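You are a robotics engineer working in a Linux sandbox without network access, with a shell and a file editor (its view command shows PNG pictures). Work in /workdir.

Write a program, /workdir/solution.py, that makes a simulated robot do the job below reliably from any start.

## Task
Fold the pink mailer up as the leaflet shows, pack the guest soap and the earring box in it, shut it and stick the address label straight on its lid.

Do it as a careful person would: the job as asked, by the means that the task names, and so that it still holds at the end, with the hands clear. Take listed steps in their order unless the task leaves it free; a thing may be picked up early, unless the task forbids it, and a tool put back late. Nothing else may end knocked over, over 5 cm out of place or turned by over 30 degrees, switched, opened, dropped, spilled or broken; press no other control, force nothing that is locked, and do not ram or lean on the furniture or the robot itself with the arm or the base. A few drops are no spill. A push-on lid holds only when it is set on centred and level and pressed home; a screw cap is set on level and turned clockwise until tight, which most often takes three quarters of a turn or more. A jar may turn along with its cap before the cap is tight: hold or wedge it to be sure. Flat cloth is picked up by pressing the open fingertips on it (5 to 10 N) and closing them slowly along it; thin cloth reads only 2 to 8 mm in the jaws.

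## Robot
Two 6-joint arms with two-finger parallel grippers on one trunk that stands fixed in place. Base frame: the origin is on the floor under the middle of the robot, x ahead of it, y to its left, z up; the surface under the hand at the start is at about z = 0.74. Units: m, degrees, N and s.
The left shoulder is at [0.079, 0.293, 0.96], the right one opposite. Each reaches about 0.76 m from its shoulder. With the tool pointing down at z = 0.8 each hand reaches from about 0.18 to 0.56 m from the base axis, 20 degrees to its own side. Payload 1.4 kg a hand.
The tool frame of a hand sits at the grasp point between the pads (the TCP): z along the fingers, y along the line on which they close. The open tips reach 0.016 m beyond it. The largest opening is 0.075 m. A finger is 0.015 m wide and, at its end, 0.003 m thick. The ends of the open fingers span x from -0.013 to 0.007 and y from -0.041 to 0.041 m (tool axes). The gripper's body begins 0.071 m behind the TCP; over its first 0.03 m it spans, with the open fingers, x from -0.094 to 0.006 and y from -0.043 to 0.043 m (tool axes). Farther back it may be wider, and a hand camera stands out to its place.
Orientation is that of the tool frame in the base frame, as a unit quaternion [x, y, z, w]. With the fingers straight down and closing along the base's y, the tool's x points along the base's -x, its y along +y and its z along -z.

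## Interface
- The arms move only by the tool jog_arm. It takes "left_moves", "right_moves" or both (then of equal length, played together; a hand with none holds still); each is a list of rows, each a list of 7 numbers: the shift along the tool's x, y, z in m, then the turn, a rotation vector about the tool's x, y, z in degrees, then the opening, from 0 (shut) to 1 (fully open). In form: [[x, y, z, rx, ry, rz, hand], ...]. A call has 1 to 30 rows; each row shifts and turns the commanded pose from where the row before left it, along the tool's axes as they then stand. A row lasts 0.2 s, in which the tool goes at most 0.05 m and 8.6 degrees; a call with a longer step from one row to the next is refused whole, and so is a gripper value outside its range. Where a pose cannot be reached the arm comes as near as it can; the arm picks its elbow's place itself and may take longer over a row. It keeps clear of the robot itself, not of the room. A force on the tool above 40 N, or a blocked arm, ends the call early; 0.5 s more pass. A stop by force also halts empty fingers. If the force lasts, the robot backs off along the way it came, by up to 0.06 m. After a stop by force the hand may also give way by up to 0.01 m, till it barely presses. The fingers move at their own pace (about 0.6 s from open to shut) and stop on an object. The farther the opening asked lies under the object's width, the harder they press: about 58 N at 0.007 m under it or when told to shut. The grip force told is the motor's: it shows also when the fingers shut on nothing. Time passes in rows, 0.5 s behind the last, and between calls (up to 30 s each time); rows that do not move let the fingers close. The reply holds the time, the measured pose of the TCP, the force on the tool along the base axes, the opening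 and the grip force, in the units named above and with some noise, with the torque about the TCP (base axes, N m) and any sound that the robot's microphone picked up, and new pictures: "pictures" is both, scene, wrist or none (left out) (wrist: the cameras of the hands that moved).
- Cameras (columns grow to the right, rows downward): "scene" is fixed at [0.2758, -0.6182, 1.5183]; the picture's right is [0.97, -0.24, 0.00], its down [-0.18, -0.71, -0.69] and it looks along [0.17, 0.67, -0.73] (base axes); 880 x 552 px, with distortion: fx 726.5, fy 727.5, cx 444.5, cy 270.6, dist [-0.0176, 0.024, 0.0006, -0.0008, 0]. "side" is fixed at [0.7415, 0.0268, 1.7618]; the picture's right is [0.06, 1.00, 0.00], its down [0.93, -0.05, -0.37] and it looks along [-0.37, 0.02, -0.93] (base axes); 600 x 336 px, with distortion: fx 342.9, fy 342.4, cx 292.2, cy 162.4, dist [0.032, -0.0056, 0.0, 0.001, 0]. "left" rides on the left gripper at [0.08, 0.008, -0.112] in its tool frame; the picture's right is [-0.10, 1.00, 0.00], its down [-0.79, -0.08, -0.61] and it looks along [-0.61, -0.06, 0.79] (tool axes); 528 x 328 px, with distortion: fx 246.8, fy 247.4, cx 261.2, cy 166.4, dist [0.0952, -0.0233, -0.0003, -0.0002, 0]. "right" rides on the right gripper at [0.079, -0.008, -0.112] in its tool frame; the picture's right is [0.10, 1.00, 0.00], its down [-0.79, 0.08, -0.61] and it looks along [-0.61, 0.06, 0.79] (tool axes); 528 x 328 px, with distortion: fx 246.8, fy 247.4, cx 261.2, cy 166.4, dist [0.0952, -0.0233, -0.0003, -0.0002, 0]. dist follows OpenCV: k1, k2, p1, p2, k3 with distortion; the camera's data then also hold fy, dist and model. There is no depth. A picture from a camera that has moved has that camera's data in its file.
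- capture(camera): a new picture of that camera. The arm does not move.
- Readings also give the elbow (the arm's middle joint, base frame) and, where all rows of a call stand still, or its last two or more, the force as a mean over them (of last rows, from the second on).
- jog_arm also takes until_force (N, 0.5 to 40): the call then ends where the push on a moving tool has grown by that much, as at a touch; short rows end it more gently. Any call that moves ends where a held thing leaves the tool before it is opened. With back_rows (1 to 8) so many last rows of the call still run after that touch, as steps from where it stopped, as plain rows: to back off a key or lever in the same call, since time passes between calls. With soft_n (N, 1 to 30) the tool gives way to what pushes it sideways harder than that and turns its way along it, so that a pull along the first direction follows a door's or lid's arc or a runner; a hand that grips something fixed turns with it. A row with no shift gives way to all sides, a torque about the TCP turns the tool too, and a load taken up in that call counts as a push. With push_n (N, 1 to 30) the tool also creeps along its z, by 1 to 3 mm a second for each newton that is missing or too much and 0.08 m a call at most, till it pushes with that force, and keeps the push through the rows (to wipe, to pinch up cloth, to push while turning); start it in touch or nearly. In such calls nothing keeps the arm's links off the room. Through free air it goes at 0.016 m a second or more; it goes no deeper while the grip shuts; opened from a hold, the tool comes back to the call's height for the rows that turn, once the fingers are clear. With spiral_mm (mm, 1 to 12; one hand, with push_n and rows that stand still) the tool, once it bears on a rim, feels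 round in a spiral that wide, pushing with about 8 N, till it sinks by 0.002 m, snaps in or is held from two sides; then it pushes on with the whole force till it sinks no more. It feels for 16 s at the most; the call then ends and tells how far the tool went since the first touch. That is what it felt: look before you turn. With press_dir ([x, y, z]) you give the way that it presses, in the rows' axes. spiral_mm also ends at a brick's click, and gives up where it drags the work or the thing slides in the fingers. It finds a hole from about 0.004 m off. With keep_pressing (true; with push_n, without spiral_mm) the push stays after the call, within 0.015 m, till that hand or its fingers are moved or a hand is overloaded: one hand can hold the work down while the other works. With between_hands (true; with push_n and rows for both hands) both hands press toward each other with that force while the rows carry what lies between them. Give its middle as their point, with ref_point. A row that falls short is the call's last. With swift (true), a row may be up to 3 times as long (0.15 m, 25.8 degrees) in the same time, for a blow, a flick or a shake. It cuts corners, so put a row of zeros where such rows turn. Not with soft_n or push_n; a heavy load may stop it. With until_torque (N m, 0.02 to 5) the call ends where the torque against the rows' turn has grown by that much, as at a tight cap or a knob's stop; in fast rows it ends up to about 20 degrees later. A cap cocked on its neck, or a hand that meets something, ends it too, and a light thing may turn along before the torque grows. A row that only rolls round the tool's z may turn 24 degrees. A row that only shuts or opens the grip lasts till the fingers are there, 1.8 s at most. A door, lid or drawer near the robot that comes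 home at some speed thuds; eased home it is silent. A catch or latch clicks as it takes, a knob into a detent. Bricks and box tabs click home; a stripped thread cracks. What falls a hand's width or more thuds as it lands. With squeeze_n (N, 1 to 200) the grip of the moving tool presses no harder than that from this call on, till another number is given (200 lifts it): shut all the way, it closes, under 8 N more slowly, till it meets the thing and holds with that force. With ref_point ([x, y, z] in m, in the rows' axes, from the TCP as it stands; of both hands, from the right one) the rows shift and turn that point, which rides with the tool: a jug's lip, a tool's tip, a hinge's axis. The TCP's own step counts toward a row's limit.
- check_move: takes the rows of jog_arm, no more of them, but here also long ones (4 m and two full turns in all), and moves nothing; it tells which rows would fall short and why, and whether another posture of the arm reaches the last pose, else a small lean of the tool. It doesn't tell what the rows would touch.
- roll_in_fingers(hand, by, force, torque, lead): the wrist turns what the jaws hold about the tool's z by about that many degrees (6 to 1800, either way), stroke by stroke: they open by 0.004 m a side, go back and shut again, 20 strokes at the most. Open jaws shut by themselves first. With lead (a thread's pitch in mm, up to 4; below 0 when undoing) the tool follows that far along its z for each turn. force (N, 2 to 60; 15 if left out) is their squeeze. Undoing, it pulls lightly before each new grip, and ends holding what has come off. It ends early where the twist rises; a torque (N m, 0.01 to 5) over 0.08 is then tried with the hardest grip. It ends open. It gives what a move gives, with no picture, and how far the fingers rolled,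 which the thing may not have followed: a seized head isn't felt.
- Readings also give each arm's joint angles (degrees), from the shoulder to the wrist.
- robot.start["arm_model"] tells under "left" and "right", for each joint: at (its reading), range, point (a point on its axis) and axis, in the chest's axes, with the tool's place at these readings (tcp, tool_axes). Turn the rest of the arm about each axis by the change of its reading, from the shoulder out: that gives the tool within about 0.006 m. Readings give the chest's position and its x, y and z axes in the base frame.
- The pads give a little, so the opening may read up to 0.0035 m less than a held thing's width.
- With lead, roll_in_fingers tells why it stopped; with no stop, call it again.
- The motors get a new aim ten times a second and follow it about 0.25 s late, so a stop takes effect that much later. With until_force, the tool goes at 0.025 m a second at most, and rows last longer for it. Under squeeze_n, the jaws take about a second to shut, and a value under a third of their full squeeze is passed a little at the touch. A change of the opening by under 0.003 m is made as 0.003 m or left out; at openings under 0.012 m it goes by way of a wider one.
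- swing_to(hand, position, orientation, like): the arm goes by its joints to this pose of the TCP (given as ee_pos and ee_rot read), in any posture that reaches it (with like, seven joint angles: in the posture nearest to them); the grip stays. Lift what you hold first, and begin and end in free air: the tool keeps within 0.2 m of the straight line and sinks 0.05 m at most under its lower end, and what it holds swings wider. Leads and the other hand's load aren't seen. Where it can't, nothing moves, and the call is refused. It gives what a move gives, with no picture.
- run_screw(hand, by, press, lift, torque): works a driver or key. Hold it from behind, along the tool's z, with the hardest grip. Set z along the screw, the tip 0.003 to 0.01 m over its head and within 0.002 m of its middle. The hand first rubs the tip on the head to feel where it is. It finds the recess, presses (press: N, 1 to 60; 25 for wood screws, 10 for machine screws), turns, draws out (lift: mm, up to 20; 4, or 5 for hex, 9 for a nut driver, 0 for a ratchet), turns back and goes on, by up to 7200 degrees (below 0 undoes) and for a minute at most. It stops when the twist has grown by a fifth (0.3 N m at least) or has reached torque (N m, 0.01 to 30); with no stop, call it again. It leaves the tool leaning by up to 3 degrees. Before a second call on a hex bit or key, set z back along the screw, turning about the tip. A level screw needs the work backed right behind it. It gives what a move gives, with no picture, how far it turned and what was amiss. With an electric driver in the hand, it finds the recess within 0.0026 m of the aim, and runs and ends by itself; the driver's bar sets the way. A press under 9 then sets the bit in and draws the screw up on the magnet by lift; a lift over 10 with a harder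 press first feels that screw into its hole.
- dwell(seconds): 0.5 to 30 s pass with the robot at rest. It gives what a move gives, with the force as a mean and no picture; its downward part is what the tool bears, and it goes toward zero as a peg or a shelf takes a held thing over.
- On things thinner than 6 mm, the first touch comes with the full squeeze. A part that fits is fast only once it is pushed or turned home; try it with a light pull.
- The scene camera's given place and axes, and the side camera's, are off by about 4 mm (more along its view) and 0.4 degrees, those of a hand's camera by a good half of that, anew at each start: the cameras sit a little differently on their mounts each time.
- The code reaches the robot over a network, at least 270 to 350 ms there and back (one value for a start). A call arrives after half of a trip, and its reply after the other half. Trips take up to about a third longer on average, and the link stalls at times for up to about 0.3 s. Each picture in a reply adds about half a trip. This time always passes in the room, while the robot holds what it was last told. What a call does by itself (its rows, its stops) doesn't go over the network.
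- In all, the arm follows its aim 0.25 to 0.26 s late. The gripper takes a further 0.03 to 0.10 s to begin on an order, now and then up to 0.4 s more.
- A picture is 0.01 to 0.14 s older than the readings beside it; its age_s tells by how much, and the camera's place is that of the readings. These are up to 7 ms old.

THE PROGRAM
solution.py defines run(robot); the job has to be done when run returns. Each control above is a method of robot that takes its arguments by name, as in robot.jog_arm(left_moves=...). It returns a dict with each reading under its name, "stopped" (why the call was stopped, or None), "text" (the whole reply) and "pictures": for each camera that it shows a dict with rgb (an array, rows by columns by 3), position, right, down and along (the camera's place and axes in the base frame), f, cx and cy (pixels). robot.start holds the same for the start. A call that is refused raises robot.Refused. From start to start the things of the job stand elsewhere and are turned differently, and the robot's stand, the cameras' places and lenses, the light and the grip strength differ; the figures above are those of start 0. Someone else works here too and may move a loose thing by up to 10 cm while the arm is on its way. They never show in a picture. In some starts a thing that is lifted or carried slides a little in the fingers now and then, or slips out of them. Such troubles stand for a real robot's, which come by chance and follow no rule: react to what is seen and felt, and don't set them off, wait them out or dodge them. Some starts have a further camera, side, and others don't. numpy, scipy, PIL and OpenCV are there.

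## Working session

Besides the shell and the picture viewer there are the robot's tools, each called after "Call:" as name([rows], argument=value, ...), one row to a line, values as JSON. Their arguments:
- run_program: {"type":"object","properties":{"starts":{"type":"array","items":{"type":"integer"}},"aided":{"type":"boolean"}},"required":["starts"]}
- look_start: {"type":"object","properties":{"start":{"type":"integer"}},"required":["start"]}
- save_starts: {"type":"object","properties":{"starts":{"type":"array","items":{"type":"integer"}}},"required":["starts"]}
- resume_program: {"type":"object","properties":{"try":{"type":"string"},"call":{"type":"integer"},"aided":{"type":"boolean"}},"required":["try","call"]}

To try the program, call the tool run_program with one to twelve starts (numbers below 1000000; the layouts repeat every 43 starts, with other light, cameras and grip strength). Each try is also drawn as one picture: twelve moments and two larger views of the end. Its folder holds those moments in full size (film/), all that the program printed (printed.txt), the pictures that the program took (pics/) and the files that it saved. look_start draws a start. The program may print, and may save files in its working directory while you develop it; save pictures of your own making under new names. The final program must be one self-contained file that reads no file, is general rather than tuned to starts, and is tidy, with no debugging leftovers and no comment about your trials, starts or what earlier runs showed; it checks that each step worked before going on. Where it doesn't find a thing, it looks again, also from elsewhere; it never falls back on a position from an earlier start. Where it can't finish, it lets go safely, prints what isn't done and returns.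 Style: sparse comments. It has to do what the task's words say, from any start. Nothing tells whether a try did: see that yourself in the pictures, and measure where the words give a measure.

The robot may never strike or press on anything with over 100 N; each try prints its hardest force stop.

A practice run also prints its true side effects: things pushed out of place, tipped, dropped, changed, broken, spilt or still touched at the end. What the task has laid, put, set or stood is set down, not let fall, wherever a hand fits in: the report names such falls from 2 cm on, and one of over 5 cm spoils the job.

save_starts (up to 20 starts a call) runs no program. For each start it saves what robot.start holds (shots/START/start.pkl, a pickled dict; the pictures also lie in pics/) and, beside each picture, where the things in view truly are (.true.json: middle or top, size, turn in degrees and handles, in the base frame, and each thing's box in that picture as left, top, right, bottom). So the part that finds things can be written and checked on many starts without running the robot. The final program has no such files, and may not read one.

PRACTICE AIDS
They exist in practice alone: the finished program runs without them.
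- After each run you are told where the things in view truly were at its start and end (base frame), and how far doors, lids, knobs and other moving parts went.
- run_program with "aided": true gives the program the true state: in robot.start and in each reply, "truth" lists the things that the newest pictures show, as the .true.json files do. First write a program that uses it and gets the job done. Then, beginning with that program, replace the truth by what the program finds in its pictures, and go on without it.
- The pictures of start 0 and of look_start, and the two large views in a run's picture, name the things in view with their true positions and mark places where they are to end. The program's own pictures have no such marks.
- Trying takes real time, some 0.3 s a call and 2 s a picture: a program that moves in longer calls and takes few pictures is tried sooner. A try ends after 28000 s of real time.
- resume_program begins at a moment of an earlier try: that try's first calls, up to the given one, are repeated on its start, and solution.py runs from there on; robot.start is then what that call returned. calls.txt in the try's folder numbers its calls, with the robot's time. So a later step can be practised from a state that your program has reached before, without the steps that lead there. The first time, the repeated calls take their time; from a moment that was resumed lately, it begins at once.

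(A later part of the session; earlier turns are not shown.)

```bash
cd /workdir; sed -n 860,1251p dev/job.py; cat dev/first.py
```

```text
    def in_the_way(self, P, way):
        shapes = [np.array(panel[3], np.float32) for panel in PANELS.values()]
        points = [tuple(at(inv(M), P[:3, 3])[:2]) for M in way]
        return max(cv2.pointPolygonTest(shape, p, True) for shape in shapes for p in points) > -62

    def park(self, name, way):
        """Sets a thing down where the blank will not touch it and where it can be taken for packing."""
        others = [P[:3, 3] for other, P in self.things.items() if other != name]
        spots = [flat_pose(x, y, 0) for y in (330, 365, 400, 435, 470) for x in (390, 440, 490, 540)]
        spot = min(spots, key=lambda P: 100 * self.in_the_way(P, way) + sum(max(0, 105 - np.linalg.norm(P[:3, 3] - p)) for p in others))
        stroke, lean = self.take(name, (10, 20, 0, 30, -12, 40, -24, 50), (0, 15, -15, 30, -30))
        for F in (spot @ pose(R=rot(Z * yaw)) for yaw in (-110, -90, -135, -70, -160, -45)):
            if self.reaches("left", *(placed(F, (0, 4, z), upright(Y, a)) for z in (6, 60) for a in (lean, PACK_LEAN)), room=10):
                break
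        else:
            F = stroke.M
        stroke = Stroke(self, "left", stroke.R, frame=F).arrive((0, 4, 36), 36)
        self.put(name, stroke, 0)
        self.run(stroke.by(Z * 45, step=23), squeeze_n=200)

    def pack(self, name):
        if self.inside(name):
            return self.shift_back(name)
        self.run(self.away("right"))
        if not any(self.grips(name, [PACK_LEAN])):
            self.park(name, [self.M])
        taken, _ = self.take(name, [PACK_LEAN])
        try:
            self.lay_in(name, taken.R)
        except (Blocked, Unreachable):
            if self.holds(name):
                self.put(name, taken.arrive((0, 4, 36), 85), 0)
            raise

    def lay_in(self, name, R):
        place = pose(PACKING[name])
        stroke = Stroke(self, "left", R, frame=self.M @ place).arrive((-195 - place[0, 3], 0, 38), 36)
        self.check_hold(name, self.run(stroke.by(Z * 44, step=22), pictures="wrist"))
        self.locate()
        stroke.frame = self.M @ place
        self.check_hold(name, self.run(stroke.to((0, -10, 82), step=35).to((0, 4, 76)).wait(1)))
        stroke.frame = stroke.frame @ pose(np.clip(stroke.p - stroke.reached(), -4, 4) * (1, 1, 0))
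        self.put(name, stroke, CARD)
        self.run(stroke.to((0, -6, 80), step=20).by(vec(0, -45, 25), step=26), squeeze_n=200)

    def inside(self, name):
        """Where a thing lies in the mailer, or None."""
        score, P = find_block([self.look(hand) for hand in HANDS], name, (*SIZES[name][:2], 0), CARD + 18, self.M[:2, 3], 90)
        place = (inv(self.M) @ P)[:2, 3]
        if score > 0.35 and (abs(place) < (70, 36)).all():
            self.things[name] = turned_like(P, self.M, name)
            return tuple(place)

    def packed(self, name):
        """Whether a thing is in the mailer and leaves room for the tuck flap behind the front wall."""
        place = self.inside(name)
        return bool(place) and place[1] - SIZES[name][1] / 2 > -43

    def shift_back(self, name):
        P = self.things[name]
        stroke = Stroke(self, "left", upright(Y, PACK_LEAN), gap=SIZES[name][0] + 14, frame=P).arrive((0, -6, 85), 110)
        self.run(stroke.to((0, 4, 60)).to((0, 4, CARD + 7)).wait(1), self.away("right"))
        stroke.gap = 0
        self.run(stroke.wait(4), squeeze_n=13)
        stroke.by(8 * Z).frame = self.M @ pose(((inv(self.M) @ P)[0, 3], PACKING[name][1], 0))
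        self.put(name, stroke, CARD)
        self.run(stroke.to((0, -6, 80), step=20).by(vec(0, -45, 25), step=26), squeeze_n=200)

    def intrusion(self, P):
        """How deep points lie in the feeder or the leaflet."""
        F, L = at(inv(self.feeder), P), at(inv(self.leaflet), P)
        feeder = np.minimum(60 - abs(F[..., 0]), 68 - abs(F[..., 1] - 41))
        return np.maximum(feeder, np.minimum(200 - abs(L[..., 0]), L[..., 1]))

    def place_for(self, zone, least, turn):
        """The place within both arms' reach, near the middle, at which the zone stays clear."""
        places = [flat_pose(x, y, turn - 90) for x in range(int(max(least, min(self.edge + 85, 420))), 441, 5) for y in range(-40, 131, 10) if x + 0.8 * y < 505]
        remote = lambda x, y: np.hypot(x - 402, y - 10) / 7 + 0.6 * max(0, 388 - x)
        return min(places, key=lambda M: remote(*M[:2, 3]) + max(0, self.intrusion(at(M, zone)).max() + 12))

    def way_to(self, goal, cell=20, notch=7.5):
        """Poses of the flat blank from here to the goal, on which it brushes against as little as possible."""
        steps = np.arange(-8, 10), np.arange(-17, 15), np.arange(0, 360, notch)
        x, y, yaw = goal[0, 3] + cell * steps[0], goal[1, 3] + cell * steps[1], yaw_of(goal) + steps[2]
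        turned = np.array([OUTLINE[::5, 0] @ rot(Z * a).T for a in yaw])
        toll = np.full((len(x), len(y), len(yaw)), 1e6)
        for i, j in itertools.product(range(1, len(x) - 1), range(1, len(y) - 1)):
            P = turned + (x[i], y[j], TABLE)
            depth = np.maximum(self.intrusion(P), 80 - P[..., 0]).max(1)
            remote = max(0, np.hypot(x[i] - 60, abs(y[j]) + 212) - 575) + max(0, min(goal[0, 3], self.M[0, 3]) - 20 - x[i])
            remote += 2 * max(0, min(self.edge + 115, goal[0, 3]) - x[i])
            toll[i, j] = np.maximum(depth + 20, 0) ** 2 / 300 + remote / 15
        length = np.linalg.norm(np.indices((3, 3, 3)) - 1, axis=0)
        cost = np.full(toll.shape, 1e9)
        cost[8, 17, 0] = 0
        for _ in range(60):
            cost = np.minimum(cost, grey_erosion(cost, structure=-length, mode="wrap") + toll)
        node = (np.clip(abs(x - self.M[0, 3]).argmin(), 1, len(x) - 2), np.clip(abs(y - self.M[1, 3]).argmin(), 1, len(y) - 2),
                int(np.round((yaw_of(self.M) - yaw_of(goal)) / notch)))
        track = [node]
        while cost[node[0], node[1], node[2] % len(yaw)] > 0:
            near = cost[node[0] - 1:node[0] + 2, node[1] - 1:node[1] + 2].take(node[2] + np.arange(-1, 2), 2, mode="wrap") + length
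            near[1, 1, 1] = np.inf
            node = tuple(np.add(node, np.unravel_index(near.argmin(), near.shape)) - 1)
            track.append(node)
        track = np.array([(x[i], y[j], yaw_of(goal) + k * notch) for i, j, k in track])
        track[0] = *self.M[:2, 3], track[0, 2] + wrap(yaw_of(self.M) - track[0, 2])
        for _ in range(3):
            track[1:-1] = (track[:-2] + track[1:-1] + track[2:]) / 3
        return [flat_pose(*node) for node in track]

    def slide(self, way, pads, presses, lean):
        """Two fingertips press on the mailer at the pads and take it through the places in way."""
        start, strokes = self.M, []
        for hand, p, press in zip(HANDS, pads, presses):
            R = start[:3, :3].T @ self.slide_axes(hand, [at(M, p) for M in (start, *way)], lean)
            strokes.append(Stroke(self, hand, R, frame=start).arrive(p - 14 * unit(press), 90 + p[2] / 2))
            strokes[-1].to(p + 1.5 * unit(press), force=0.7 * press, step=6).wait(1)
        self.run(*strokes)
        for first in range(0, len(way), 5):
            part = way[first:first + 5]
            for stroke, p, press in zip(strokes, pads, presses):
                if press[2]:
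                    stroke.touched(CARD)
                for T in inv(start) @ np.array(part):
                    lead = (1.5 - 0.3 * press[2]) * unit((at(T, p) - stroke.p) * (1, 1, 0) + 1e-6)
                    stroke.to(at(T, p), force=lead + T[:3, :3] @ press, step=15)
            self.M = part[-1]
            self.watch(*(stroke.wait(1) for stroke in strokes))
            if self.astray(part[-1], 30, 12):
                break
        for stroke, press in zip(strokes, presses):
            stroke.stay()
            stroke.to(force=press * Z, rows=2).to(rows=2).by(-14 * unit(T[:3, :3] @ press), step=14)
        self.run(*strokes)

    def slide_axes(self, hand, tips, lean):
        far = max(tips, key=lambda t: np.linalg.norm((t - self.arms[hand].points[0])[:2]))
        return self.eased(hand, placed(np.eye(4), far + Z * 30, upright(SIDE[hand] * Y, lean)))[:3, :3]

    def leg(self, way, pads):
        """How many places of the way the hands can follow with their fingertips on these pads."""
        for count, M in enumerate([self.M, *way]):
            left, right = tips = at(M, pads)
            spans = [np.linalg.norm((tip - self.arms[hand].points[0])[:2]) for hand, tip in zip(HANDS, tips)]
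            if left[1] - right[1] < 165 or tips[:, 0].min() < max(self.edge + 22, 270) or max(spans) > 590 \
                    or min(spans) < 295 or abs(yaw_of(inv(self.M) @ M)) > 65:
                return count - 1
        return len(way)

    def bring_blank(self):
        way = self.way_to(self.work)
        for name in self.things:
            if self.in_the_way(self.things[name], way[1:] + [self.work]):
                self.park(name, way)
                self.clear()
        way = way[1:] or [self.work]
        pairs = [np.array(pair) for pair in itertools.permutations(PADS, 2) if np.linalg.norm(pair[0] - pair[1]) > 270]
        pads = max(pairs, key=lambda pads: self.leg(way, pads) + np.ptp(at(self.M, pads)[:, 1]) / 800 + np.linalg.norm(pads[0] - pads[1]) / 800)
        if self.leg(way, pads) < 1:
            raise Unreachable("the blank is out of reach")
        self.slide(way[:self.leg(way, pads)], pads, [-10 * Z] * 2, 12)

    def bring_box(self, goal):
        turn, shift = np.clip(wrap(yaw_of(goal) - yaw_of(self.M)), -60, 60), goal[:3, 3] - self.M[:3, 3]
        count = int(max(abs(turn) / 5, np.linalg.norm(shift) / 12, 2))
        self.slide([pose(self.M[:3, 3] + s * shift, rot(Z * s * turn) @ self.M[:3, :3])
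                    for s in np.arange(1, count + 1) / count], [vec(s * 97, 0, 48) for s in (-1, 1)], [4 * X, -4 * X], 28)

    def survey(self):
        """Looks over the table for its edge, the leaflet, the things and the label."""
        views = []
        for x, lean in ((295, 0), (380, 27)):
            paths = {h: self.cross(h, self.eased(h, placed(flat_pose(x, -s * 280, -90), (0, 0, 240), upright(Y, lean))), TABLE + 140)
                     for h, s in SIDE.items()}
            self.play(paths, dict.fromkeys(HANDS, 0), rest=1, pictures="both")
            views += [self.look(h) for h in HANDS]
        grid = table_grid((760, 0), 330, 6, 0)
        seen = sum(evidence(view, "paper", grid) * (evidence(view, "card", grid) < 0) for view in views)
        _, M = match(np.clip(seen, -1, 1) * (grid[..., 0] > 540), grid, [rectangle(200, 40)], range(-105, -74, 3), 30)
        self.leaflet = M @ pose(-40 * Y)
        views += [self.look("scene"), View(self.robot.start["pictures"]["scene"], self.tints.get("scene", CARD_TINT))]
        self.edge = table_edge(views) + 12
        self.things = {name: self.seek(name, views) for name in PACKING}
        self.feeder = self.seek("label", views)

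    def seek(self, name, views, guess=None):
        """Finds a thing or the label on its side of the table, and looks again from elsewhere till it is sure."""
        hand, base, yaws = ("right", FEEDER, range(-130, -49, 8)) if name == "label" else ("left", 0, range(0, 180, 10))
        s, best = -SIDE[hand], (0.45, None)
        find = lambda views: find_block(views, name, SIZES[name], base, (450, s * 290), 250, yaws)
        if views:
            score, guess = find(views)
            if score > 0.72:
                return guess
        above = np.clip(guess[0, 3] - 25, 280, 560), np.clip(s * guess[1, 3], 150, 450)
        for x, y in (above, (400, 330), (300, 350), (520, 250), (430, 430), (380, 170)):
            y = max(y, (s * self.M[1, 3] + 225) * (self.angles["back"] > 60))
            T = self.eased(hand, placed(flat_pose(x, s * y, -90), (0, 0, 200), upright(Y, 8)))
            self.play({hand: self.rise(hand, TABLE + 130)}, {hand: self.gap[hand]})
            self.play({hand: self.swing(hand, T)}, {hand: 0}, rest=2, pictures="wrist")
            best = max(best, find([self.look(hand)]), key=lambda found: found[0])
            if best[0] > 0.58:
                break
        if best[1] is None:
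            raise Trouble(f"the {name} is not to be found")
        return best[1]

    def until(self, done, step, *args, creases=(), tries=3):
        """Repeats a step, which may bend these creases, till it is seen to have worked."""
        why = "it did not take"
        for _ in range(tries):
            if done():
                return
            try:
                step(*args)
            except Trouble as trouble:
                why = self.note(trouble)
            self.clear(*creases)
        if not done():
            raise Trouble(f"{step.__name__.replace('_', ' ')} failed: {why}")

    def crease(self, name, angle, step, *args, also=(), tries=4):
        self.until(lambda: self.angles[name] > angle, step, *args, creases=[name, *also], tries=tries)

    def keep_near(self, goal, shift, turn, step, *args):
        """Brings the mailer back if it has strayed; the work goes on even where that does not quite succeed."""
        for _ in range(3):
            if self.astray(goal, shift, turn):
                try:
                    step(*args)
                except Trouble as trouble:
                    self.note(trouble)
                self.clear()

    def prepare(self):
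        for tries_left in (2, 1, 0):
            self.find_blank()
            if self.calibrate():
                break
            if not tries_left:
                raise Trouble("the blank is not to be seen")
            self.run(*(self.away(hand) for hand in HANDS))
        self.survey()
        self.clear()

    def arrange(self):
        self.work = self.place_for(*CREASING)
        ready = lambda: not self.astray(self.work, 28, 10) and not any(self.in_the_way(P, [self.work]) for P in self.things.values())
        self.until(ready, self.bring_blank, tries=10)

    def make_creases(self):
        for hand in HANDS[::-1]:
            self.crease(hand + " back ear", 70, self.fold_back_ear, hand)
            self.keep_near(self.work, 35, 12, self.square)
        self.until(lambda: self.angles["base"] + self.angles["back"] > 9, self.crease_back, "right", creases=["base", "back"])
        self.crease("front", 80, self.fold_front, "left", also=["left front ear", "right front ear"])
        self.keep_near(self.work, 25, 7, self.square)
        for hand in HANDS:
            self.crease(hand + " front ear", 68, self.fold_front_ear, hand)
        self.keep_near(self.work, 25, 7, self.square)
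        for hand in HANDS:
            self.crease(hand + " wall", 15, self.crease_side, hand)

    def make_walls(self):
        self.until(self.walled, self.build_walls, creases=side_creases(*HANDS) + ["lid"])
        self.loose = {"lid"}
        self.angles.update({name: 90 for name in NAMES if name in ("front", "back") or "ear" in name}, base=0)
        self.angles.update(zip(side_creases(*HANDS), (90, 81, 99) * 2))
        self.work = self.place_for(*CLOSING)

    def keep_box(self):
        self.keep_near(self.work, 22, 7, self.bring_box, self.work)

    def fill(self):
        self.keep_box()
        for name in PACKING:
            self.until(lambda: self.packed(name), self.pack, name, tries=4)
            del self.things[name]

    def shut(self):
        self.keep_box()
        self.crease("tuck", 48, self.fold_tuck, also=["lid", "left wing", "right wing"])
        self.keep_box()
        self.until(lambda: min(self.angles[name] for name in LID_FLAPS[1:]) > 78, self.fold_wings, creases=["lid", *LID_FLAPS])
        self.keep_box()
        self.loose = {"lid", "tuck"}
        self.until(lambda: self.tucked() and self.lid_angle() > 86.5, self.close_lid, creases=["lid", "tuck"], tries=4)

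    def label_plan(self):
        """Tool axes that reach the label's free edge, and a place for the mailer where they reach its lid."""
        grips = itertools.product((15, 22, 30, 38, 46, 54), range(-60, 61, 15), (1, -1))
        places = list(itertools.product((410, 450, 490), (0, -45, 45), range(-75, 76, 15), (23, 31)))
        places.sort(key=lambda p: p[0] + abs(p[1]) + 2 * abs(p[2] + 5) + 20 * p[3])
        places[:0] = [(*self.M[:2, 3], yaw_of(self.M) + 90, slope) for slope in (23, 31)]
        for pitch, turn, side in sorted(grips, key=lambda g: g[0] + 0.4 * abs(g[1])):
            grip = lambda pitch: rot(-X * pitch) @ rot(Z * turn) @ facing(Y, side * X)
            if not self.reaches("right", *(placed(self.feeder, p, grip(pitch)) for p in label_way(grip(pitch), FEEDER)), room=8):
                continue
            for x, y, yaw, slope in places:
                M = flat_pose(x, y, yaw - 90)
                poses = [placed(M @ LABEL_PLACE, p, grip(slope)) for p in label_way(grip(slope), LID)]
                if self.intrusion(at(M, BOX_RIM)).max() < -25 and self.reaches("right", *poses, room=20) \
                        and self.label_pin(M @ LABEL_PLACE, poses)[0] > 36:
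                    return grip(pitch), grip(slope), M
        raise Unreachable("the label is out of reach")

    def label_pin(self, F, others):
        """The room, place and axes with which the left hand best holds the label down beside the right one."""
        best = (-np.inf, None, None)
        for x, heading, lean in itertools.product((-28, 0, 28), (-65, -35), (30, 40)):
            p, R = vec(x, 22, LID), F[:3, :3].T @ facing(leaning((-Y, lean), (X, -5)), rot(Z * heading) @ X)
            poses = [placed(F, p + z * Z, R) for z in (0, 45)]
            if self.reaches("left", *poses):
                room = min(self.apart(P, T) for P in poses for T in others[:2])
                best = max(best, (room, p, R), key=lambda b: b[0])
                if best[0] > 44:
                    break
        return best

    def away(self, hand):
        T = inv(self.M) @ self.eased(hand, placed(flat_pose(350, -SIDE[hand] * 340, -90), Z * 170, upright(unit((-SIDE[hand], 0.6, 0)), 15)))
        return Stroke(self, hand, T[:3, :3], gap=OPEN).arrive(at(T, TIP), 130)

    def take_label(self, R):
        """Pinches a corner of the label and lifts it off the feeder."""
        high = self.feeder[:3, :3].T @ self.eased("right", placed(self.feeder, (0, -10, 140), upright(Y, 10)))[:3, :3]
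        self.run(Stroke(self, "right", high, frame=self.feeder).arrive((0, -10, 140), 130).wait(1), self.away("left"), pictures="wrist")
        score, P = find_block([self.look("right")], "label", SIZES["label"], FEEDER, self.feeder[:2, 3], 100, yaw_of(self.feeder) + np.arange(-30, 31, 6))
        moved = score < 0.6 or np.linalg.norm((inv(self.feeder) @ P)[:2, 3]) > 30
        self.feeder = P if score > 0.6 else self.seek("label", [], self.feeder)
        if moved:
            raise Trouble("the label is not where it was")
        p, before, _, above = label_way(R, FEEDER)
        stroke = Stroke(self, "right", R, gap=24, frame=self.feeder).arrive(before, 140)
        self.run(stroke.wait(1))
        self.run(stroke.to(p, step=8))
        self.run(stroke.to(p + 0.6 * (p - stroke.reached())).wait(1))
        stroke.gap = 0
        self.run(stroke.wait(4), squeeze_n=200)
        self.run(stroke.by(28 * Z).wait(1))
        self.run(stroke.to(above + 10 * Z))

    def lay_label(self, R):
        p, back, clear, above = label_way(R, LID)
        stroke = Stroke(self, "right", R, frame=self.M @ LABEL_PLACE).arrive(above + 10 * Z, 150)
        self.run(stroke)
        self.watch(self.aside("left"), stroke.wait(1))
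        stroke.frame = F = self.M @ LABEL_PLACE
        self.run(stroke.to(p + 22 * Z).wait(1))
        self.run(stroke.to(p + 7 * Z, step=5).wait(1))
        _, spot, axes = self.label_pin(F, [placed(F, q, R) for q in (p, back, clear)])
        pin = Stroke(self, "left", axes, frame=F).arrive(spot + 40 * Z, 120)
        self.run(pin)
        self.run(pin.to(spot + 8 * Z).to(spot, force=-7 * Z, rows=3).wait(1))
        self.run(stroke.to(gap=9).by(3 * Z).wait(1))
        self.run(stroke.to(back + 10 * Z, step=6))
        self.run(pin.to(rows=1).by(Z * 25, step=13))
        self.run(self.away("left"))
        self.run(stroke.to(clear, step=20))

    def smooth_label(self):
        self.run(self.away("right"))
        dabs = [at(LABEL_PLACE, (x, y, LID)) for x, y in ((-30, 22), (0, 22), (30, 22), (30, 0), (30, -22), (0, -22), (-30, -22), (-30, 0), (0, 0))]
        far = max(at(self.M, dabs), key=lambda p: np.linalg.norm(p - self.arms["left"].points[0]))
        R = self.M[:3, :3].T @ self.eased("left", placed(np.eye(4), far + (8, 0, 40), upright(unit((1, -1, 0)), 10)))[:3, :3]
        pin = Stroke(self, "left", R).arrive(dabs[0] + 12 * Z, 110)
        for p in dabs:
            p = p + Z * (51.5 - p[1]) * max(0, cos(self.lid_angle()))
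            pin.to(p + 13 * Z, step=30).to(p, force=-7 * Z, rows=2).wait(1).to(p + 13 * Z, rows=2)
        self.run(pin.by(40 * Z, step=20))

    def label_fit(self):
        """The label's place and turn on the lid, measured from where it belongs, or None."""
        score, P = find_block([self.look(hand) for hand in HANDS], "label", SIZES["label"], LID + 0.5, self.M[:2, 3], 70)
        if score > 0.5:
            return tuple(offset(inv(self.M @ LABEL_PLACE) @ turned_like(P, self.M, "label"))[[0, 1, 5]])

    def apply_label(self):
        take, lay, M = self.label_plan()
        self.keep_near(M, 20, 7, self.bring_box, M)
        self.take_label(take)
        self.lay_label(lay)
        self.laid = True
        self.clear("lid")
        self.smooth_label()

    def label(self):
        self.until(lambda: self.laid and self.label_fit(), self.apply_label, creases=["lid"])
        x, y, turn = self.label_fit()
        if np.hypot(x, y) > 12 or abs(turn) > 5:
            raise Trouble(f"the label is {np.hypot(x, y):.0f} mm off and turned by {turn:.0f} degrees")
"dev top level: dry runs, and hybrid runs in which vision is logged against the truth"
import job,warnings; warnings.simplefilter("ignore")
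from job import *
from harness import *
fake=lambda j:isinstance(j.robot.rb,Fake)
TRUE={'label':'address label'}
def true_state(t,A):
    c=1000*np.array(t['centre']); A=dict(A)
    rock=t['tilt'] if t['tilt']>2 and c[2]>743.5 else 0; A['base']=rock
    if 'back' in A: A['back']-=rock
    return flat_pose(c[0],c[1],t['yaw'])@pose((0,-51.5*(1-cos(rock)),0)),A
class Dev:
    SWEEP=125; DWELL=2; bias=np.eye(4); HELP=True; presses=0
    def note(j,e):
        j.robot.say('TROUBLE',str(e)[:110],[f'{x.name}:{x.lineno}' for x in traceback.extract_tb(e.__traceback__)][1:5]); return e
    def truth(j,n):
        n=TRUE.get(n,n); t=j.robot.O.get(n) or common.load(startno()%43)[1][n]
        return j.bias@flat_pose(1000*t['centre'][0],1000*t['centre'][1],t['yaw'])@pose(R=rot(Z*90*(n=='guest soap')))
    def calibrate(j):
        ok=super().calibrate()
        if fake(j): return True
        t=j.robot.fresh.get('pink mailer')
        if t: j.bias=j.M@inv(true_state(t,{})[0]); j.robot.say('   calibrated',ok,'bias',offset(inv(true_state(t,{})[0])@j.M)[[0,1,2,5]],*[j.arms[h].error for h in HANDS])
        return ok
    def locate(j,*unsure,free=False):
        if fake(j): j.loose|=set(unsure); return
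        before=dict(j.angles); t0=time.process_time(); err=None
        try: super().locate(*unsure,free=free)
        except Trouble as e: err=e
        p=j.robot; t=p.fresh.get('pink mailer'); out=f"   see{'F' if free else ''} {j.share:.2f} {time.process_time()-t0:.1f}s"
        A=truth_of({'truth':p.fresh.values()})[1]
        if t:
            M,A=true_state(t,A); M=j.bias@M; d=offset(inv(M)@j.M)[[0,1,5]]; out+=f' {np.round(d).astype(int)}'
            if j.HELP and (np.hypot(*d[:2])>9 or abs(d[2])>5): j.M=M; out+=' HELPED'; err=None
        else: A.pop('back',0)
        for n,a in A.items():
            e=j.angles[n]-a
            if abs(e)>(4 if n in('back','lid','front') else 8):
                out+=f" {short(n) if n!='base' else 'R'}:{j.angles[n]:.0f}/{a:.0f}"
                if j.HELP and abs(e)>20 and (n in unsure or free and n in j.loose) and n!='base' and 'top' not in n and 'inner' not in n: j.angles[n]=a; out+='HELPED'
        p.say(out); p.sights.append(dict(n=p.n,before=before,unsure=unsure,free=free,M=j.M,angles=dict(j.angles)))
        if err: raise err
    def seek(j,name,views,guess=None):
        if fake(j): return j.truth(name)
        return super().seek(name,views,guess)
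    def inside(j,name):
        d=(inv(j.M)@(j.things[name] if fake(j) else j.truth(name)))[:2,3]; true=tuple(d) if (abs(d)<(70,36)).all() else None
        if fake(j): return true
        r=super().inside(name)
        if j.HELP and (bool(r)!=bool(true) or r and np.linalg.norm(d-r)>9): j.robot.say('   inside HELPED',r,true); j.things[name]=turned_like(j.truth(name),j.M,name); return true
        return r
    def label_fit(j):
        if fake(j): return (0,0,0)
        r=super().label_fit(); j.robot.say('   label fit',r and np.array(r),'true',offset(inv(j.M@LABEL_PLACE)@turned_like(j.truth('label'),j.M,'label'))[[0,1,5]]); return r
    def fold_tuck(j):
        j.SWEEP=(110,125)[startno()%2]; j.robot.say('   SWEEP',j.SWEEP)
        try: super().fold_tuck()
        finally: j.SWEEP=125
    def press_lid(j,*a):
        j.DWELL=(2,20,30,30)[min(j.presses,3)]; j.presses+=1; super().press_lid(*a)
def spy(j):
    old=job.find_block
    def find(views,kind,size,base,centre,half,*a):
        if fake(j): return 0.9,(j.feeder if kind=='label' else j.things[kind])
        s,P=old(views,kind,size,base,centre,half,*a); T=j.truth(kind)
        j.robot.say(f'   find {kind.split()[-1]} {s:.2f}',np.round(offset(inv(T)@turned_like(P,T,kind))[[0,1,5]]).astype(int)); return s,P
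    job.find_block=find
def faked(cls):
    "in dry runs the ops are taken to work"
    cls.sight=lambda *a,**k:True; cls.balance=lambda *a:0; cls.look=lambda j,h:View(j.robot.start['pictures']['scene'])
    cls.check_hold=lambda *a:0; cls.chase=lambda *a:0
    Stroke.rebase=lambda s,t=0:s; Stroke.stay=lambda s:0; Stroke.touched=lambda s,h:0; Stroke.reached=lambda s:s.p
    def wide(n,w):
        old=getattr(cls,n)
        def g(j,*a):
            j.width=lambda h:w(*a)
            try: return old(j,*a)
            finally: j.__dict__.pop('width',None)
        g.__name__=n; setattr(cls,n,g)
    wide('put',lambda n,*a:SIZES[n][0]); wide('fold_wing',lambda *a:6); wide('shut_lid',lambda *a:30)
    oh=cls.haul
    def haul(j,g,*S):
        keep=[(s.p,s.R) for s in S]; oh(j,g,*S)
        for s,k in zip(S,keep): s.p,s.R=k
    cls.haul=haul
    ol=cls.lock_side
    def lock(j,st): ol(j,st); j.locked.add(st.hand)
    cls.lock_side=lock
    of=cls.fold_front
    def ff(j,h): of(j,h); j.angles.update(base=15,back=0)
    ff.__name__='fold_front'; cls.fold_front=ff
STAGES=['prepare','arrange','make_creases','make_walls','fill','shut','label']
def script(j,frm=0,to=7):
    if fake(j) and not hasattr(type(j),'isfaked'): faked(type(j)); type(j).isfaked=1
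    spy(j)
    for n in STAGES[frm:to]:
        j.robot.force=n in getattr(j,'FORCE',())
        try: getattr(j,n)()
        except Trouble as e:
            j.note(e); j.robot.say('## FAILED',n)
            if not (n=='shut' and j.lid_angle()>72): return j.clear()
        j.robot.say('##','labelled' if n=='label' else n,f"{j.reply['clock']:.0f}s",j.M[:2,3],round(yaw_of(j.M)),*([j.edge,j.leaflet[:2,3]] if n=='prepare' else [j.work[:2,3]] if n=='arrange' else []))
```

```bash
cd /workdir; sed -n 1,200p dev/core.py
```

```text
import itertools
import re

import cv2
import numpy as np
from scipy.ndimage import grey_erosion, map_coordinates
from scipy.spatial.transform import Rotation

# Lengths are in mm and angles in degrees. The mailer's frame has its origin on the table under
# the middle of the base, X to the right and Y toward the lid.
HANDS = ("left", "right")
OTHER = {"left": "right", "right": "left"}
SIDE = {"left": -1, "right": 1}
TABLE = 740.0
X, Y, Z = np.eye(3)
OPEN = 75.0
CARD = 3.0
NEAR, FAR = 170, 760


class Trouble(Exception):
    pass


class Unreachable(Trouble):
    pass


class Blocked(Trouble):
    pass


def vec(*v):
    return np.array(v, float)


def unit(v):
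    return np.asarray(v, float) / np.linalg.norm(v)


def sin(a):
    return np.sin(np.radians(a))


def cos(a):
    return np.cos(np.radians(a))


def wrap(a, period=360.0):
    return (a + period / 2) % period - period / 2


def rot(v):
    return cv2.Rodrigues(np.radians(np.asarray(v, float)))[0]


def rotvec(R):
    return np.degrees(cv2.Rodrigues(R)[0].ravel())


def pose(p=(0, 0, 0), R=None):
    T = np.eye(4)
    T[:3, 3] = p
    if R is not None:
        T[:3, :3] = R
    return T


def inv(T):
    return pose(-T[:3, :3].T @ T[:3, 3], T[:3, :3].T)


def at(T, P):
    return np.asarray(P, float) @ T[:3, :3].T + T[:3, 3]


def about(point, v):
    R = rot(v)
    return pose(point - R @ point, R)


def nudge(x):
    return pose(x[:3], rot(x[3:]))


def offset(T):
    return np.r_[T[:3, 3], rotvec(T[:3, :3])]


def blend(A, B, s):
    R = A[:3, :3] @ rot(s * rotvec(A[:3, :3].T @ B[:3, :3]))
    return pose(A[:3, 3] + s * (B[:3, 3] - A[:3, 3]), R)


def flat_pose(x, y, yaw):
    return pose((x, y, TABLE), rot((0, 0, yaw)))


def yaw_of(T):
    return np.degrees(np.arctan2(T[1, 0], T[0, 0]))


def climb(score, P, steps, turn):
    """Shifts and turns a pose on the table, in ever smaller steps, while its score rises."""
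    for step in steps:
        moves = [np.eye(4)] + [nudge(sign * step * e) for e in np.diag(vec(1, 1, 0, 0, 0, turn))[[0, 1, 5]] for sign in (1, -1)]
        for _ in range(6):
            best = np.argmax([score(P @ move) for move in moves])
            P = P @ moves[best]
            if not best:
                break
    return P


def carried(T):
    """Turns a small shift and turn in T's frame into the same motion in T's parent frame."""
    R = T[:3, :3]
    A = np.zeros((6, 6))
    A[:3, :3] = A[3:, 3:] = R
    A[:3, 3:] = np.cross(T[:3, 3], R.T).T * np.pi / 180
    return A


# ---------------------------------------------------------------- the blank

def make_panels():
    def mirrored(half):
        return half + [(-x, y) for x, y in half[::-1] if x]

    def strip(a, b, ya, yb):
        return [(a, -ya), (b, -yb), (b, yb), (a, ya)]

    panels = {
        "base": (None, (0, 51.5), -X, strip(-93.3, 93.3, 51.5, 51.5)),
        "front": ("base", (0, -51.5), -X, mirrored(
            [(0, -102), (7, -105), (10, -112), (90, -112), (90, -51.5)])),
        "back": (None, (0, 51.5), X, mirrored([(90, 51.5), (90, 112.4)])),
        "lid": ("back", (0, 112.4), X, mirrored([(82.1, 112.4), (82.1, 212.1)])),
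        "tuck": ("lid", (0, 212.1), X, mirrored([(79, 212.1), (79, 250), (74, 262), (62, 267)])),
    }
    ear = [(90, 54), (135, 54), (139, 58), (139, 94), (114, 109), (90, 110)]
    wing = [(82.1, 113), (100, 118), (120, 133), (135, 158), (135, 188), (82.1, 205)]
    for hand, s in SIDE.items():
        for name, parent, x, shape in (
                ("front ear", "front", 90, [(a, -b) for a, b in ear[::-1]]),
                ("back ear", "back", 90, ear),
                ("wing", "lid", 82.1, wing),
                ("wall", "base", 93.3, strip(93.3, 154.3, 52, 52)),
                ("top", hand + " wall", 154.3, strip(154.3, 161.1, 50, 50)),
                ("inner", hand + " top", 161.1, strip(161.1, 221, 48, 46))):
            panels[f"{hand} {name}"] = (parent, (s * x, 0), -s * Y, [(s * a, b) for a, b in shape[::s]])
    return panels


PANELS = make_panels()


def panel_poses(angles):
    """Each panel's pose. The angles of base and back wall count from the table, the others from their parent."""
    T = {}
    for name, (parent, point, axis, _) in PANELS.items():
        T[name] = T.get(parent, np.eye(4)) @ about(vec(*point, CARD / 2), axis * angles.get(name, 0.0))
    return T


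def panel_rim(shape, step=4.0, trim=3.0):
    P = np.c_[shape, np.full(len(shape), CARD)]
    rim = []
    for a, b in zip(P, np.roll(P, -1, 0)):
        t = unit(b - a)
        rim += [(a + t * s, t, np.cross(t, Z)) for s in np.arange(trim, np.linalg.norm(b - a) - trim + 1, step)]
    return np.array(rim)


def blank_outline():
    shapes = [np.array(panel[3], np.float32) for panel in PANELS.values()]
    rim, owner = [], []
    for name, panel in PANELS.items():
        for point in panel_rim(panel[3]):
            if all(cv2.pointPolygonTest(s, tuple((point[0] + 5 * point[2])[:2]), False) < 0 for s in shapes):
                rim.append(point)
                owner.append(name)
    return np.array(rim), np.array(owner)


def make_atlas():
    atlas = np.full((600, 600), -1, np.int8)
    for k, panel in enumerate(PANELS.values()):
        cv2.fillPoly(atlas, [np.round(np.array(panel[3]) + 299.5).astype(np.int32)], k)
    return atlas


def lineage(name):
    return [name] + lineage(PANELS[name][0]) if name else []


OUTLINE, OWNER = blank_outline()
NAMES = list(PANELS)
ATLAS = make_atlas()
RIMS = [panel_rim(panel[3], 8, 4) for panel in PANELS.values()]
```

```bash
cd /workdir; sed -n 560,921p dev/core.py
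```

```text
    def hull(self, q):
        """Balls (centres, radii) that cover the hand and the forearm."""
        T, points, _ = self.chain(q)
        hand = np.array([(-1, 0, 12, 6), (-12, 0, -20, 18), (-18, 0, -55, 28), (-55, 0, -60, 24), (88, 0, -124, 20),
                         (40, 0, -124, 10), (-43, 0, -120, 33), *((x, y, -93, 24) for x in (-16, -72) for y in (-24, 24))])
        links = [a + s * (b - a) for a, b in zip(points[2:], points[3:]) for s in (0.25, 0.5, 0.75, 1)]
        return np.r_[at(T, hand[:, :3]), links], np.r_[hand[:, 3], [37] * len(links)]

    def strain(self, q, force, tip, moment):
        """How far the soft joints' aim has to lead for the tool's tip to exert that force and moment."""
        T, points, axes = self.chain(q + self.error)
        return np.degrees((np.cross(axes, at(T, tip) - points) @ force / 1000 + axes @ moment) / self.STIFFNESS)

    def truly(self, q, reading):
        return self.forward(q + self.error) @ inv(self.forward(q)) @ reading


class Calibration:
    """Finds each arm's joint errors and camera seat from its pictures of the blank and of its own fingers."""

    def __init__(self, arms):
        self.arms = arms
        self.seat = {h: (np.diag([1 / 2.3 ** 2] * 3 + [1 / 0.3 ** 2] * 3), np.zeros(6)) for h in HANDS}
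        self.sights, self.places, self.priors = [], [], []

    def new_place(self, M, spread):
        self.places.append(M)
        self.priors.append((M, 1 / np.asarray(spread, float) ** 2))

    def add_fingers(self, hand, view, reading):
        T0 = inv(view.T) @ reading
        T, info, good = view.fit(T0, FINGERS, (9, 5, 3), [2.3] * 3 + [0.3] * 3, fingers=True)
        if good.sum() > 20:
            H, b = self.seat[hand]
            self.seat[hand] = (H + info / 8, b + info / 8 @ offset(T0 @ inv(T)))

    def add(self, hand, q, given, T, info):
        floor = carried(pose((0, 0, 130)))
        floor = floor @ np.diag([0.6 ** 2] * 3 + [0.2 ** 2] * 3) @ floor.T
        weight = np.linalg.inv(np.linalg.inv(info / 6 + 1e-6 * np.eye(6)) + floor)
        self.sights.append((hand, q, given, T, weight, len(self.places) - 1))

    def solve(self):
        size = 25 + 3 * len(self.places)
        for turn_no in range(4):
            H, b = np.zeros((size, size)), np.zeros(size)
            for k, hand in enumerate(HANDS):
                arm, (seat, pull) = self.arms[hand], self.seat[hand]
                joints, mount = slice(12 * k, 12 * k + 6), slice(12 * k + 6, 12 * k + 12)
                H[joints, joints] = np.diag(1 / vec(1, 2, 2.5, 3, 3, 3) ** 2)
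                b[joints] = -H[joints, joints] @ arm.error
                H[mount, mount] = seat
                b[mount] = pull - seat @ offset(arm.mount)
            H[24, 24] = 1 / 1.5 ** 2
            b[24] = (TABLE - self.places[0][2, 3]) * H[24, 24]
            for i, (M, (M0, weight)) in enumerate(zip(self.places, self.priors)):
                place = slice(25 + 3 * i, 28 + 3 * i)
                H[place, place] = np.diag(weight)
                b[place] = weight * offset(inv(M) @ M0)[[0, 1, 5]]
            self.misfit = []
            for hand, q, given, T, weight, i in self.sights:
                arm, k = self.arms[hand], HANDS.index(hand)
                C = arm.truly(q, given) @ arm.mount
                _, points, axes = arm.chain(q + arm.error)
                local = carried(inv(C))
                J = np.zeros((6, size))
                J[:, 12 * k:12 * k + 6] = local @ np.c_[np.radians(np.cross(points, axes)), axes].T
                J[:, 12 * k + 6:12 * k + 12] = np.eye(6)
                J[:, [25 + 3 * i, 26 + 3 * i, 27 + 3 * i, 24]] = -carried(inv(C) @ self.places[i])[:, [0, 1, 5, 2]]
                e = offset(inv(C) @ self.places[i] @ inv(T))
                self.misfit.append(e @ weight @ e)
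                if turn_no > 1:
                    weight = weight / (1 + self.misfit[-1] / 25)
                H += J.T @ weight @ J
                b += J.T @ weight @ e
            x = np.linalg.solve(H, b)
            for k, hand in enumerate(HANDS):
                self.arms[hand].error = self.arms[hand].error + x[12 * k:12 * k + 6]
                self.arms[hand].mount = self.arms[hand].mount @ nudge(x[12 * k + 6:12 * k + 12])
            for i, (dx, dy, turn) in enumerate(x[25:].reshape(-1, 3)):
                self.places[i] = self.places[i] @ nudge(vec(dx, dy, x[24], 0, 0, turn))
        return self.places[-1]


def table_grid(centre, half, cell, height):
    x = np.arange(-half, half + cell / 2, cell)
    gx, gy = np.meshgrid(centre[0] + x, centre[1] + x)
    return np.stack([gx, gy, np.full_like(gx, TABLE + height)], -1)


def rectangle(x, y):
    return [(-x, -y), (x, -y), (x, y), (-x, y)]


def evidence(view, kind, grid, height=0):
    """Per cell of the grid, whether a block of that kind and height stands there."""
    marks = view.marks(kind)
    return np.min([np.nan_to_num(view.from_above(marks, grid + z * Z)) for z in {0, height}], 0)


def match(seen, grid, shapes, yaws, border=20):
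    """The best score and pose of the shapes on a map of evidence."""
    cell = grid[0, 1, 0] - grid[0, 0, 0]
    half = int((max(np.linalg.norm(shape, axis=1).max() for shape in shapes) + border) / cell) + 1
    padded = np.pad(seen, half).astype(np.float32)
    best = (-np.inf,)
    for yaw in yaws:
        mask = np.zeros((2 * half + 1,) * 2, np.uint8)
        R = rot((0, 0, yaw))[:2, :2]
        for shape in shapes:
            cv2.fillPoly(mask, [np.round(16 * (np.array(shape) @ R.T / cell + half)).astype(np.int32)], 1, shift=4)
        ring = cv2.dilate(mask, np.ones((int(2 * border / cell) | 1,) * 2, np.uint8))
        score = cv2.matchTemplate(padded, 2.0 * mask.astype(np.float32) - ring, cv2.TM_CCORR) / ring.sum()
        j, i = np.unravel_index(score.argmax(), score.shape)
        if score[j, i] > best[0]:
            best = (score[j, i], flat_pose(*grid[j, i, :2], yaw))
    return best


def find_block(views, kind, size, base, centre, half, yaws=range(0, 180, 10)):
    """The score and pose of a block of that kind and size, standing at height base within half of centre."""
    grid, shape = table_grid(centre, half + 50, 4, base), rectangle(size[0] / 2, size[1] / 2)
    seen = np.array([evidence(view, kind, grid, size[2]) for view in views])
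    seen = np.clip((seen + 0.5 * (seen > 0)).sum(0), -1, 1)
    seen[(grid[..., 0] > FAR) | (grid[..., 0] < NEAR)] = -1
    score, P = match(seen, grid, [shape], yaws, 10)
    corners = [(x, y, base + z) for x, y in shape for z in (0, size[2])]
    views = [(view, view.marks(kind)) for view in views if np.nan_to_num(view.sample(view.marks(kind), view.project(at(P, [Z * (base + size[2])])))) > 0]

    def overlap(P):
        total = 0
        for view, marks in views:
            outline = cv2.convexHull(np.round(16 * view.project(at(P, corners))).astype(np.int32))
            total += marks[cv2.fillConvexPoly(np.zeros(marks.shape, np.uint8), outline, 1, shift=4) > 0].sum()
        return total

    return score, climb(overlap, P, (3, 1.5, 0.7), 1.5)


def table_edge(views):
    """The x of the table's near edge."""
    grid = table_grid((540, 0), 420, 5, 0)[:, :73]
    wood, card = (np.array([evidence(view, kind, grid) for view in views]) for kind in ("wood", "card"))
    votes = (np.where(wood > 0, 1, 0.6 * wood) * (card < 0) - 0.04).sum((0, 1))
    return grid[0, np.cumsum(votes).argmin(), 0]


def match_blank(view, grid, yaws):
    return match(evidence(view, "card", grid), grid, [panel[3] for panel in PANELS.values()], yaws)


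# ---------------------------------------------------------------- moving

def facing(point, body):
    """Tool axes with the fingers along point and the gripper's body, opposite its camera, toward body."""
    z = unit(point)
    x = unit(z * (z @ body) - body)
    return np.c_[x, np.cross(z, x), z]


def leaning(*tilts):
    """The fingers' direction: down, tilted by each (direction, angle)."""
    return unit(sum((np.asarray(d) * sin(a) / cos(a) for d, a in tilts), -Z))


def finger_tip(R, side, gap, x=-1.0):
    """The end of the inner face of the finger that lies toward side."""
    return vec(x, np.sign(R[:, 1] @ side) * gap / 2, 16)


def placed(M, p, R, tip=TIP):
    return M @ pose(np.asarray(p, float) - R @ tip, R)


class Rig:
    def __init__(self, robot):
        self.robot = robot
        self.reply = robot.start
        axes = Rotation.from_matrix(np.array(self.reply["chest axes"]).T).as_matrix()
        chest = pose(1000 * np.array(self.reply["chest position"]), axes)
        self.arms = {h: Arm(self.reply["arm_model"][h], chest) for h in HANDS}
        self.aim = {h: self.reading(h) for h in HANDS}
        self.gap = {h: OPEN for h in HANDS}
        self.adrift = set()
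        self.clicks = 0
        self.tints = {}
        self.floor = dict.fromkeys(HANDS, 0.0)

    def reading(self, hand):
        return pose(1000 * np.array(self.reply[hand + "_ee_pos"]),
                    Rotation.from_quat(self.reply[hand + "_ee_rot"]).as_matrix())

    def joints(self, hand):
        return np.array(self.reply[hand + "_joint angles"], float)[Arm.JOINTS]

    def width(self, hand):
        return 1000 * self.reply[hand + "_width"]

    def tool(self, hand):
        return self.arms[hand].truly(self.joints(hand), self.reading(hand))

    def command(self, hand, T, force=(0, 0, 0), tip=TIP, moment=(0, 0, 0)):
        arm = self.arms[hand]
        q = arm.joints_for(T, self.joints(hand))
        lead = arm.strain(q, force, tip, moment)
        while abs(lead).max() > 0.5 and arm.room(q + lead) < 3:
            lead *= 0.85
        return arm.forward(q + lead)

    def reaches(self, hand, *poses, room=5):
        arm = self.arms[hand]
        try:
            for T in poses:
                q = arm.joints_for(T, margin=3)
                arm.solve(pose(8 * unit(T[:3, 3] - arm.points[1])) @ T, q)
                if arm.room(q) < room or q[2] > 148:
                    return False
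        except Unreachable:
            return False
        return True

    def balls(self, hand, T):
        return self.arms[hand].hull(self.arms[hand].joints_for(T))

    def apart(self, left, right):
        """The clearance between the arms with their tools at these poses."""
        (a, ra), (b, rb) = self.balls("left", left), self.balls("right", right)
        return (np.linalg.norm(a[:, None] - b, axis=2) - ra[:, None] - rb).min()

    def eased(self, hand, T, most=40):
        """T, with the fingers leaning away from or toward the shoulder as far as is needed to reach it."""
        tip = at(T, TIP)
        outward = unit((tip - self.arms[hand].points[0]) * (1, 1, 0))
        for lean in sorted(range(-most, most + 1, 4), key=lambda a: abs(a - 1)):
            leant = about(tip, np.cross(outward, Z) * lean) @ T
            if self.reaches(hand, leant):
                return leant
        raise Unreachable("a place is out of reach")

    def play(self, paths, gaps=None, rest=0, pictures="none", **options):
        """Runs rows of commanded poses. Returns False if a held thing left the fingers on the way."""
        gaps = gaps or {}
        paths = {h: list(paths.get(h) or [self.aim[h]]) for h in HANDS if h in paths or h in gaps}
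        count = max(len(p) for p in [*paths.values(), *map(np.atleast_1d, gaps.values())]) + rest
        pad = lambda items: list(items) + [items[-1]] * (count - len(items))
        paths = {h: pad(p) for h, p in paths.items()}
        gaps = {h: pad(np.atleast_1d(gaps.get(h, self.gap[h]))) for h in paths}
        done, kept = 0, True
        while done < count:
            part, rows = {}, {}
            for h, path in paths.items():
                part[h] = [self.aim[h]]
                for T in path[done:done + 30]:
                    d = offset(inv(part[h][-1]) @ T)
                    share = min(1, 49 / (np.linalg.norm(d[:3]) + 1e-9), 8.5 / (np.linalg.norm(d[3:]) + 1e-9))
                    part[h].append(part[h][-1] @ nudge(share * d))
                steps = [offset(inv(a) @ b) / (1000, 1000, 1000, 1, 1, 1) for a, b in zip(part[h], part[h][1:])]
                rows[h + "_moves"] = [[*map(float, s), float(np.clip(g / OPEN, 0, 1))]
                                      for s, g in zip(steps, gaps[h][done:])]
            row = min(count - done, 30)
            self.reply = self.robot.jog_arm(**rows, pictures=pictures if done + row == count else "none", **options)
            self.clicks += "click" in str(self.reply.get("heard", ""))
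            why = self.reply["stopped"] or "".join(str(v) for k, v in self.reply.items() if "out of reach" in k)
            named = re.search(r"row (\d+)", why)
            row = min(row, int(named.group(1))) if named else row
            done += row
            for h in paths:
                self.gap[h] = gaps[h][done - 1]
                self.aim[h] = self.reading(h) if why else part[h][row]
            if why:
                self.adrift |= set(HANDS)
                kept = False
                if "left the tool" not in why:
                    raise Blocked(why)
        return kept

    def settle(self):
        """After a stop the commanded pose is known only roughly; a swing in free air sets it anew."""
        for hand in sorted(self.adrift):
            T = self.aim[hand]
            try:
                self.reply = self.robot.swing_to(
                    hand=hand, position=list(T[:3, 3] / 1000), like=list(self.reply[hand + "_joint angles"]),
                    orientation=list(Rotation.from_matrix(T[:3, :3]).as_quat()))
            except self.robot.Refused:
                continue
            self.adrift.discard(hand)

    def line(self, hand, commands, step=35.0, turn=8.0, start=None):
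        path, last = [], self.aim[hand] if start is None else start
        for T in commands:
            d = offset(inv(last) @ T)
            n = max(1, int(np.ceil(max(np.linalg.norm(d[:3]) / step, np.linalg.norm(d[3:]) / turn) - 1e-6)))
            path += [blend(last, T, (i + 1) / n) for i in range(n)]
            last = T
        return path

    def route(self, hand, poses, step=35.0, turn=8.0, start=None):
        return self.line(hand, [self.command(hand, T) for T in poses], step, turn, start)

    def move(self, hand, poses, gap=None, step=35.0, **options):
        return self.play({hand: self.route(hand, poses, step)}, None if gap is None else {hand: gap}, **options)

    def swing(self, hand, T, start=None):
        """Rows to T on which the tool goes straight and the wrist rolls the way that its range allows."""
        arm = self.arms[hand]
        start = self.aim[hand] if start is None else start
        a, b = arm.solve(start, self.joints(hand)), arm.joints_for(T)
        end = arm.forward(b)
        for n in range(1, 80):
            d = offset(inv(start) @ end)
            if n < max(np.linalg.norm(d[:3]) / 45, np.linalg.norm(d[3:]) / 8.3):
                continue
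            path = [start] + [arm.forward(a + (b - a) * (i + 1) / n) for i in range(n)]
            for i, P in enumerate(path[1:]):
                P[2, 3] = max(P[2, 3], start[2, 3] + (end[2, 3] - start[2, 3]) * (i + 1) / n - 3)
            steps = np.array([offset(inv(p) @ q) for p, q in zip(path, path[1:])])
            if np.linalg.norm(steps[:, :3], axis=1).max() < 48 and np.linalg.norm(steps[:, 3:], axis=1).max() < 8.5:
                return path[1:]
        raise Unreachable("no way to a pose")

    def rise(self, hand, height, step=30.0):
        lack = height - at(self.tool(hand), TIP)[2]
        if lack < 8:
            return []
        try:
            return self.route(hand, [self.eased(hand, pose(Z * lack) @ self.tool(hand))], step)
        except Unreachable:
            return self.line(hand, [pose(Z * lack) @ self.reading(hand)], step)

    def cross(self, hand, T, height, step=30.0, start=None):
        """Rows across at a clear height and down to T."""
        above = self.eased(hand, pose(Z * max(0, height - at(T, TIP)[2])) @ T)
        path = self.swing(hand, above, start)
        return path if np.allclose(above, T) else path + self.route(hand, [T], step, start=path[-1])

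    def view(self, camera):
        pictures = self.reply.setdefault("pictures", {})
        if camera not in pictures:
            pictures[camera] = self.robot.capture(camera=camera)["pictures"][camera]
        return View(pictures[camera], self.tints.get(camera, CARD_TINT))

    def balance(self, camera, M):
        """Learns a camera's tint from the blank at M and the table round it."""
        view, colours = self.look(camera), []
        for kind, beyond, shade in (("card", -15, 0), ("wood", 15, vec(-0.04, 0.08, -0.26))):
            u = view.project(at(M, OUTLINE[:, 0] + beyond * OUTLINE[:, 2]))
            u = u[(view.sample(view.colour(kind), u) > 0) & (view.sample(view.rgb[..., 0].astype(float), u) < 238)]
            colours += list(np.stack([view.sample(view.log[..., i], u) for i in range(3)], 1) - shade)
        if len(colours) > 30:
            self.tints[camera] = self.tints.get(camera, CARD_TINT) + np.median(colours - np.mean(colours, 1)[:, None], 0)

    def look(self, camera):
        """A picture with its camera's true place."""
        view = self.view(camera)
        if camera in HANDS:
            view.T = self.camera(camera, view)
        return view

    def camera(self, hand, view):
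        return self.arms[hand].truly(self.joints(hand), view.T) @ self.arms[hand].mount
```

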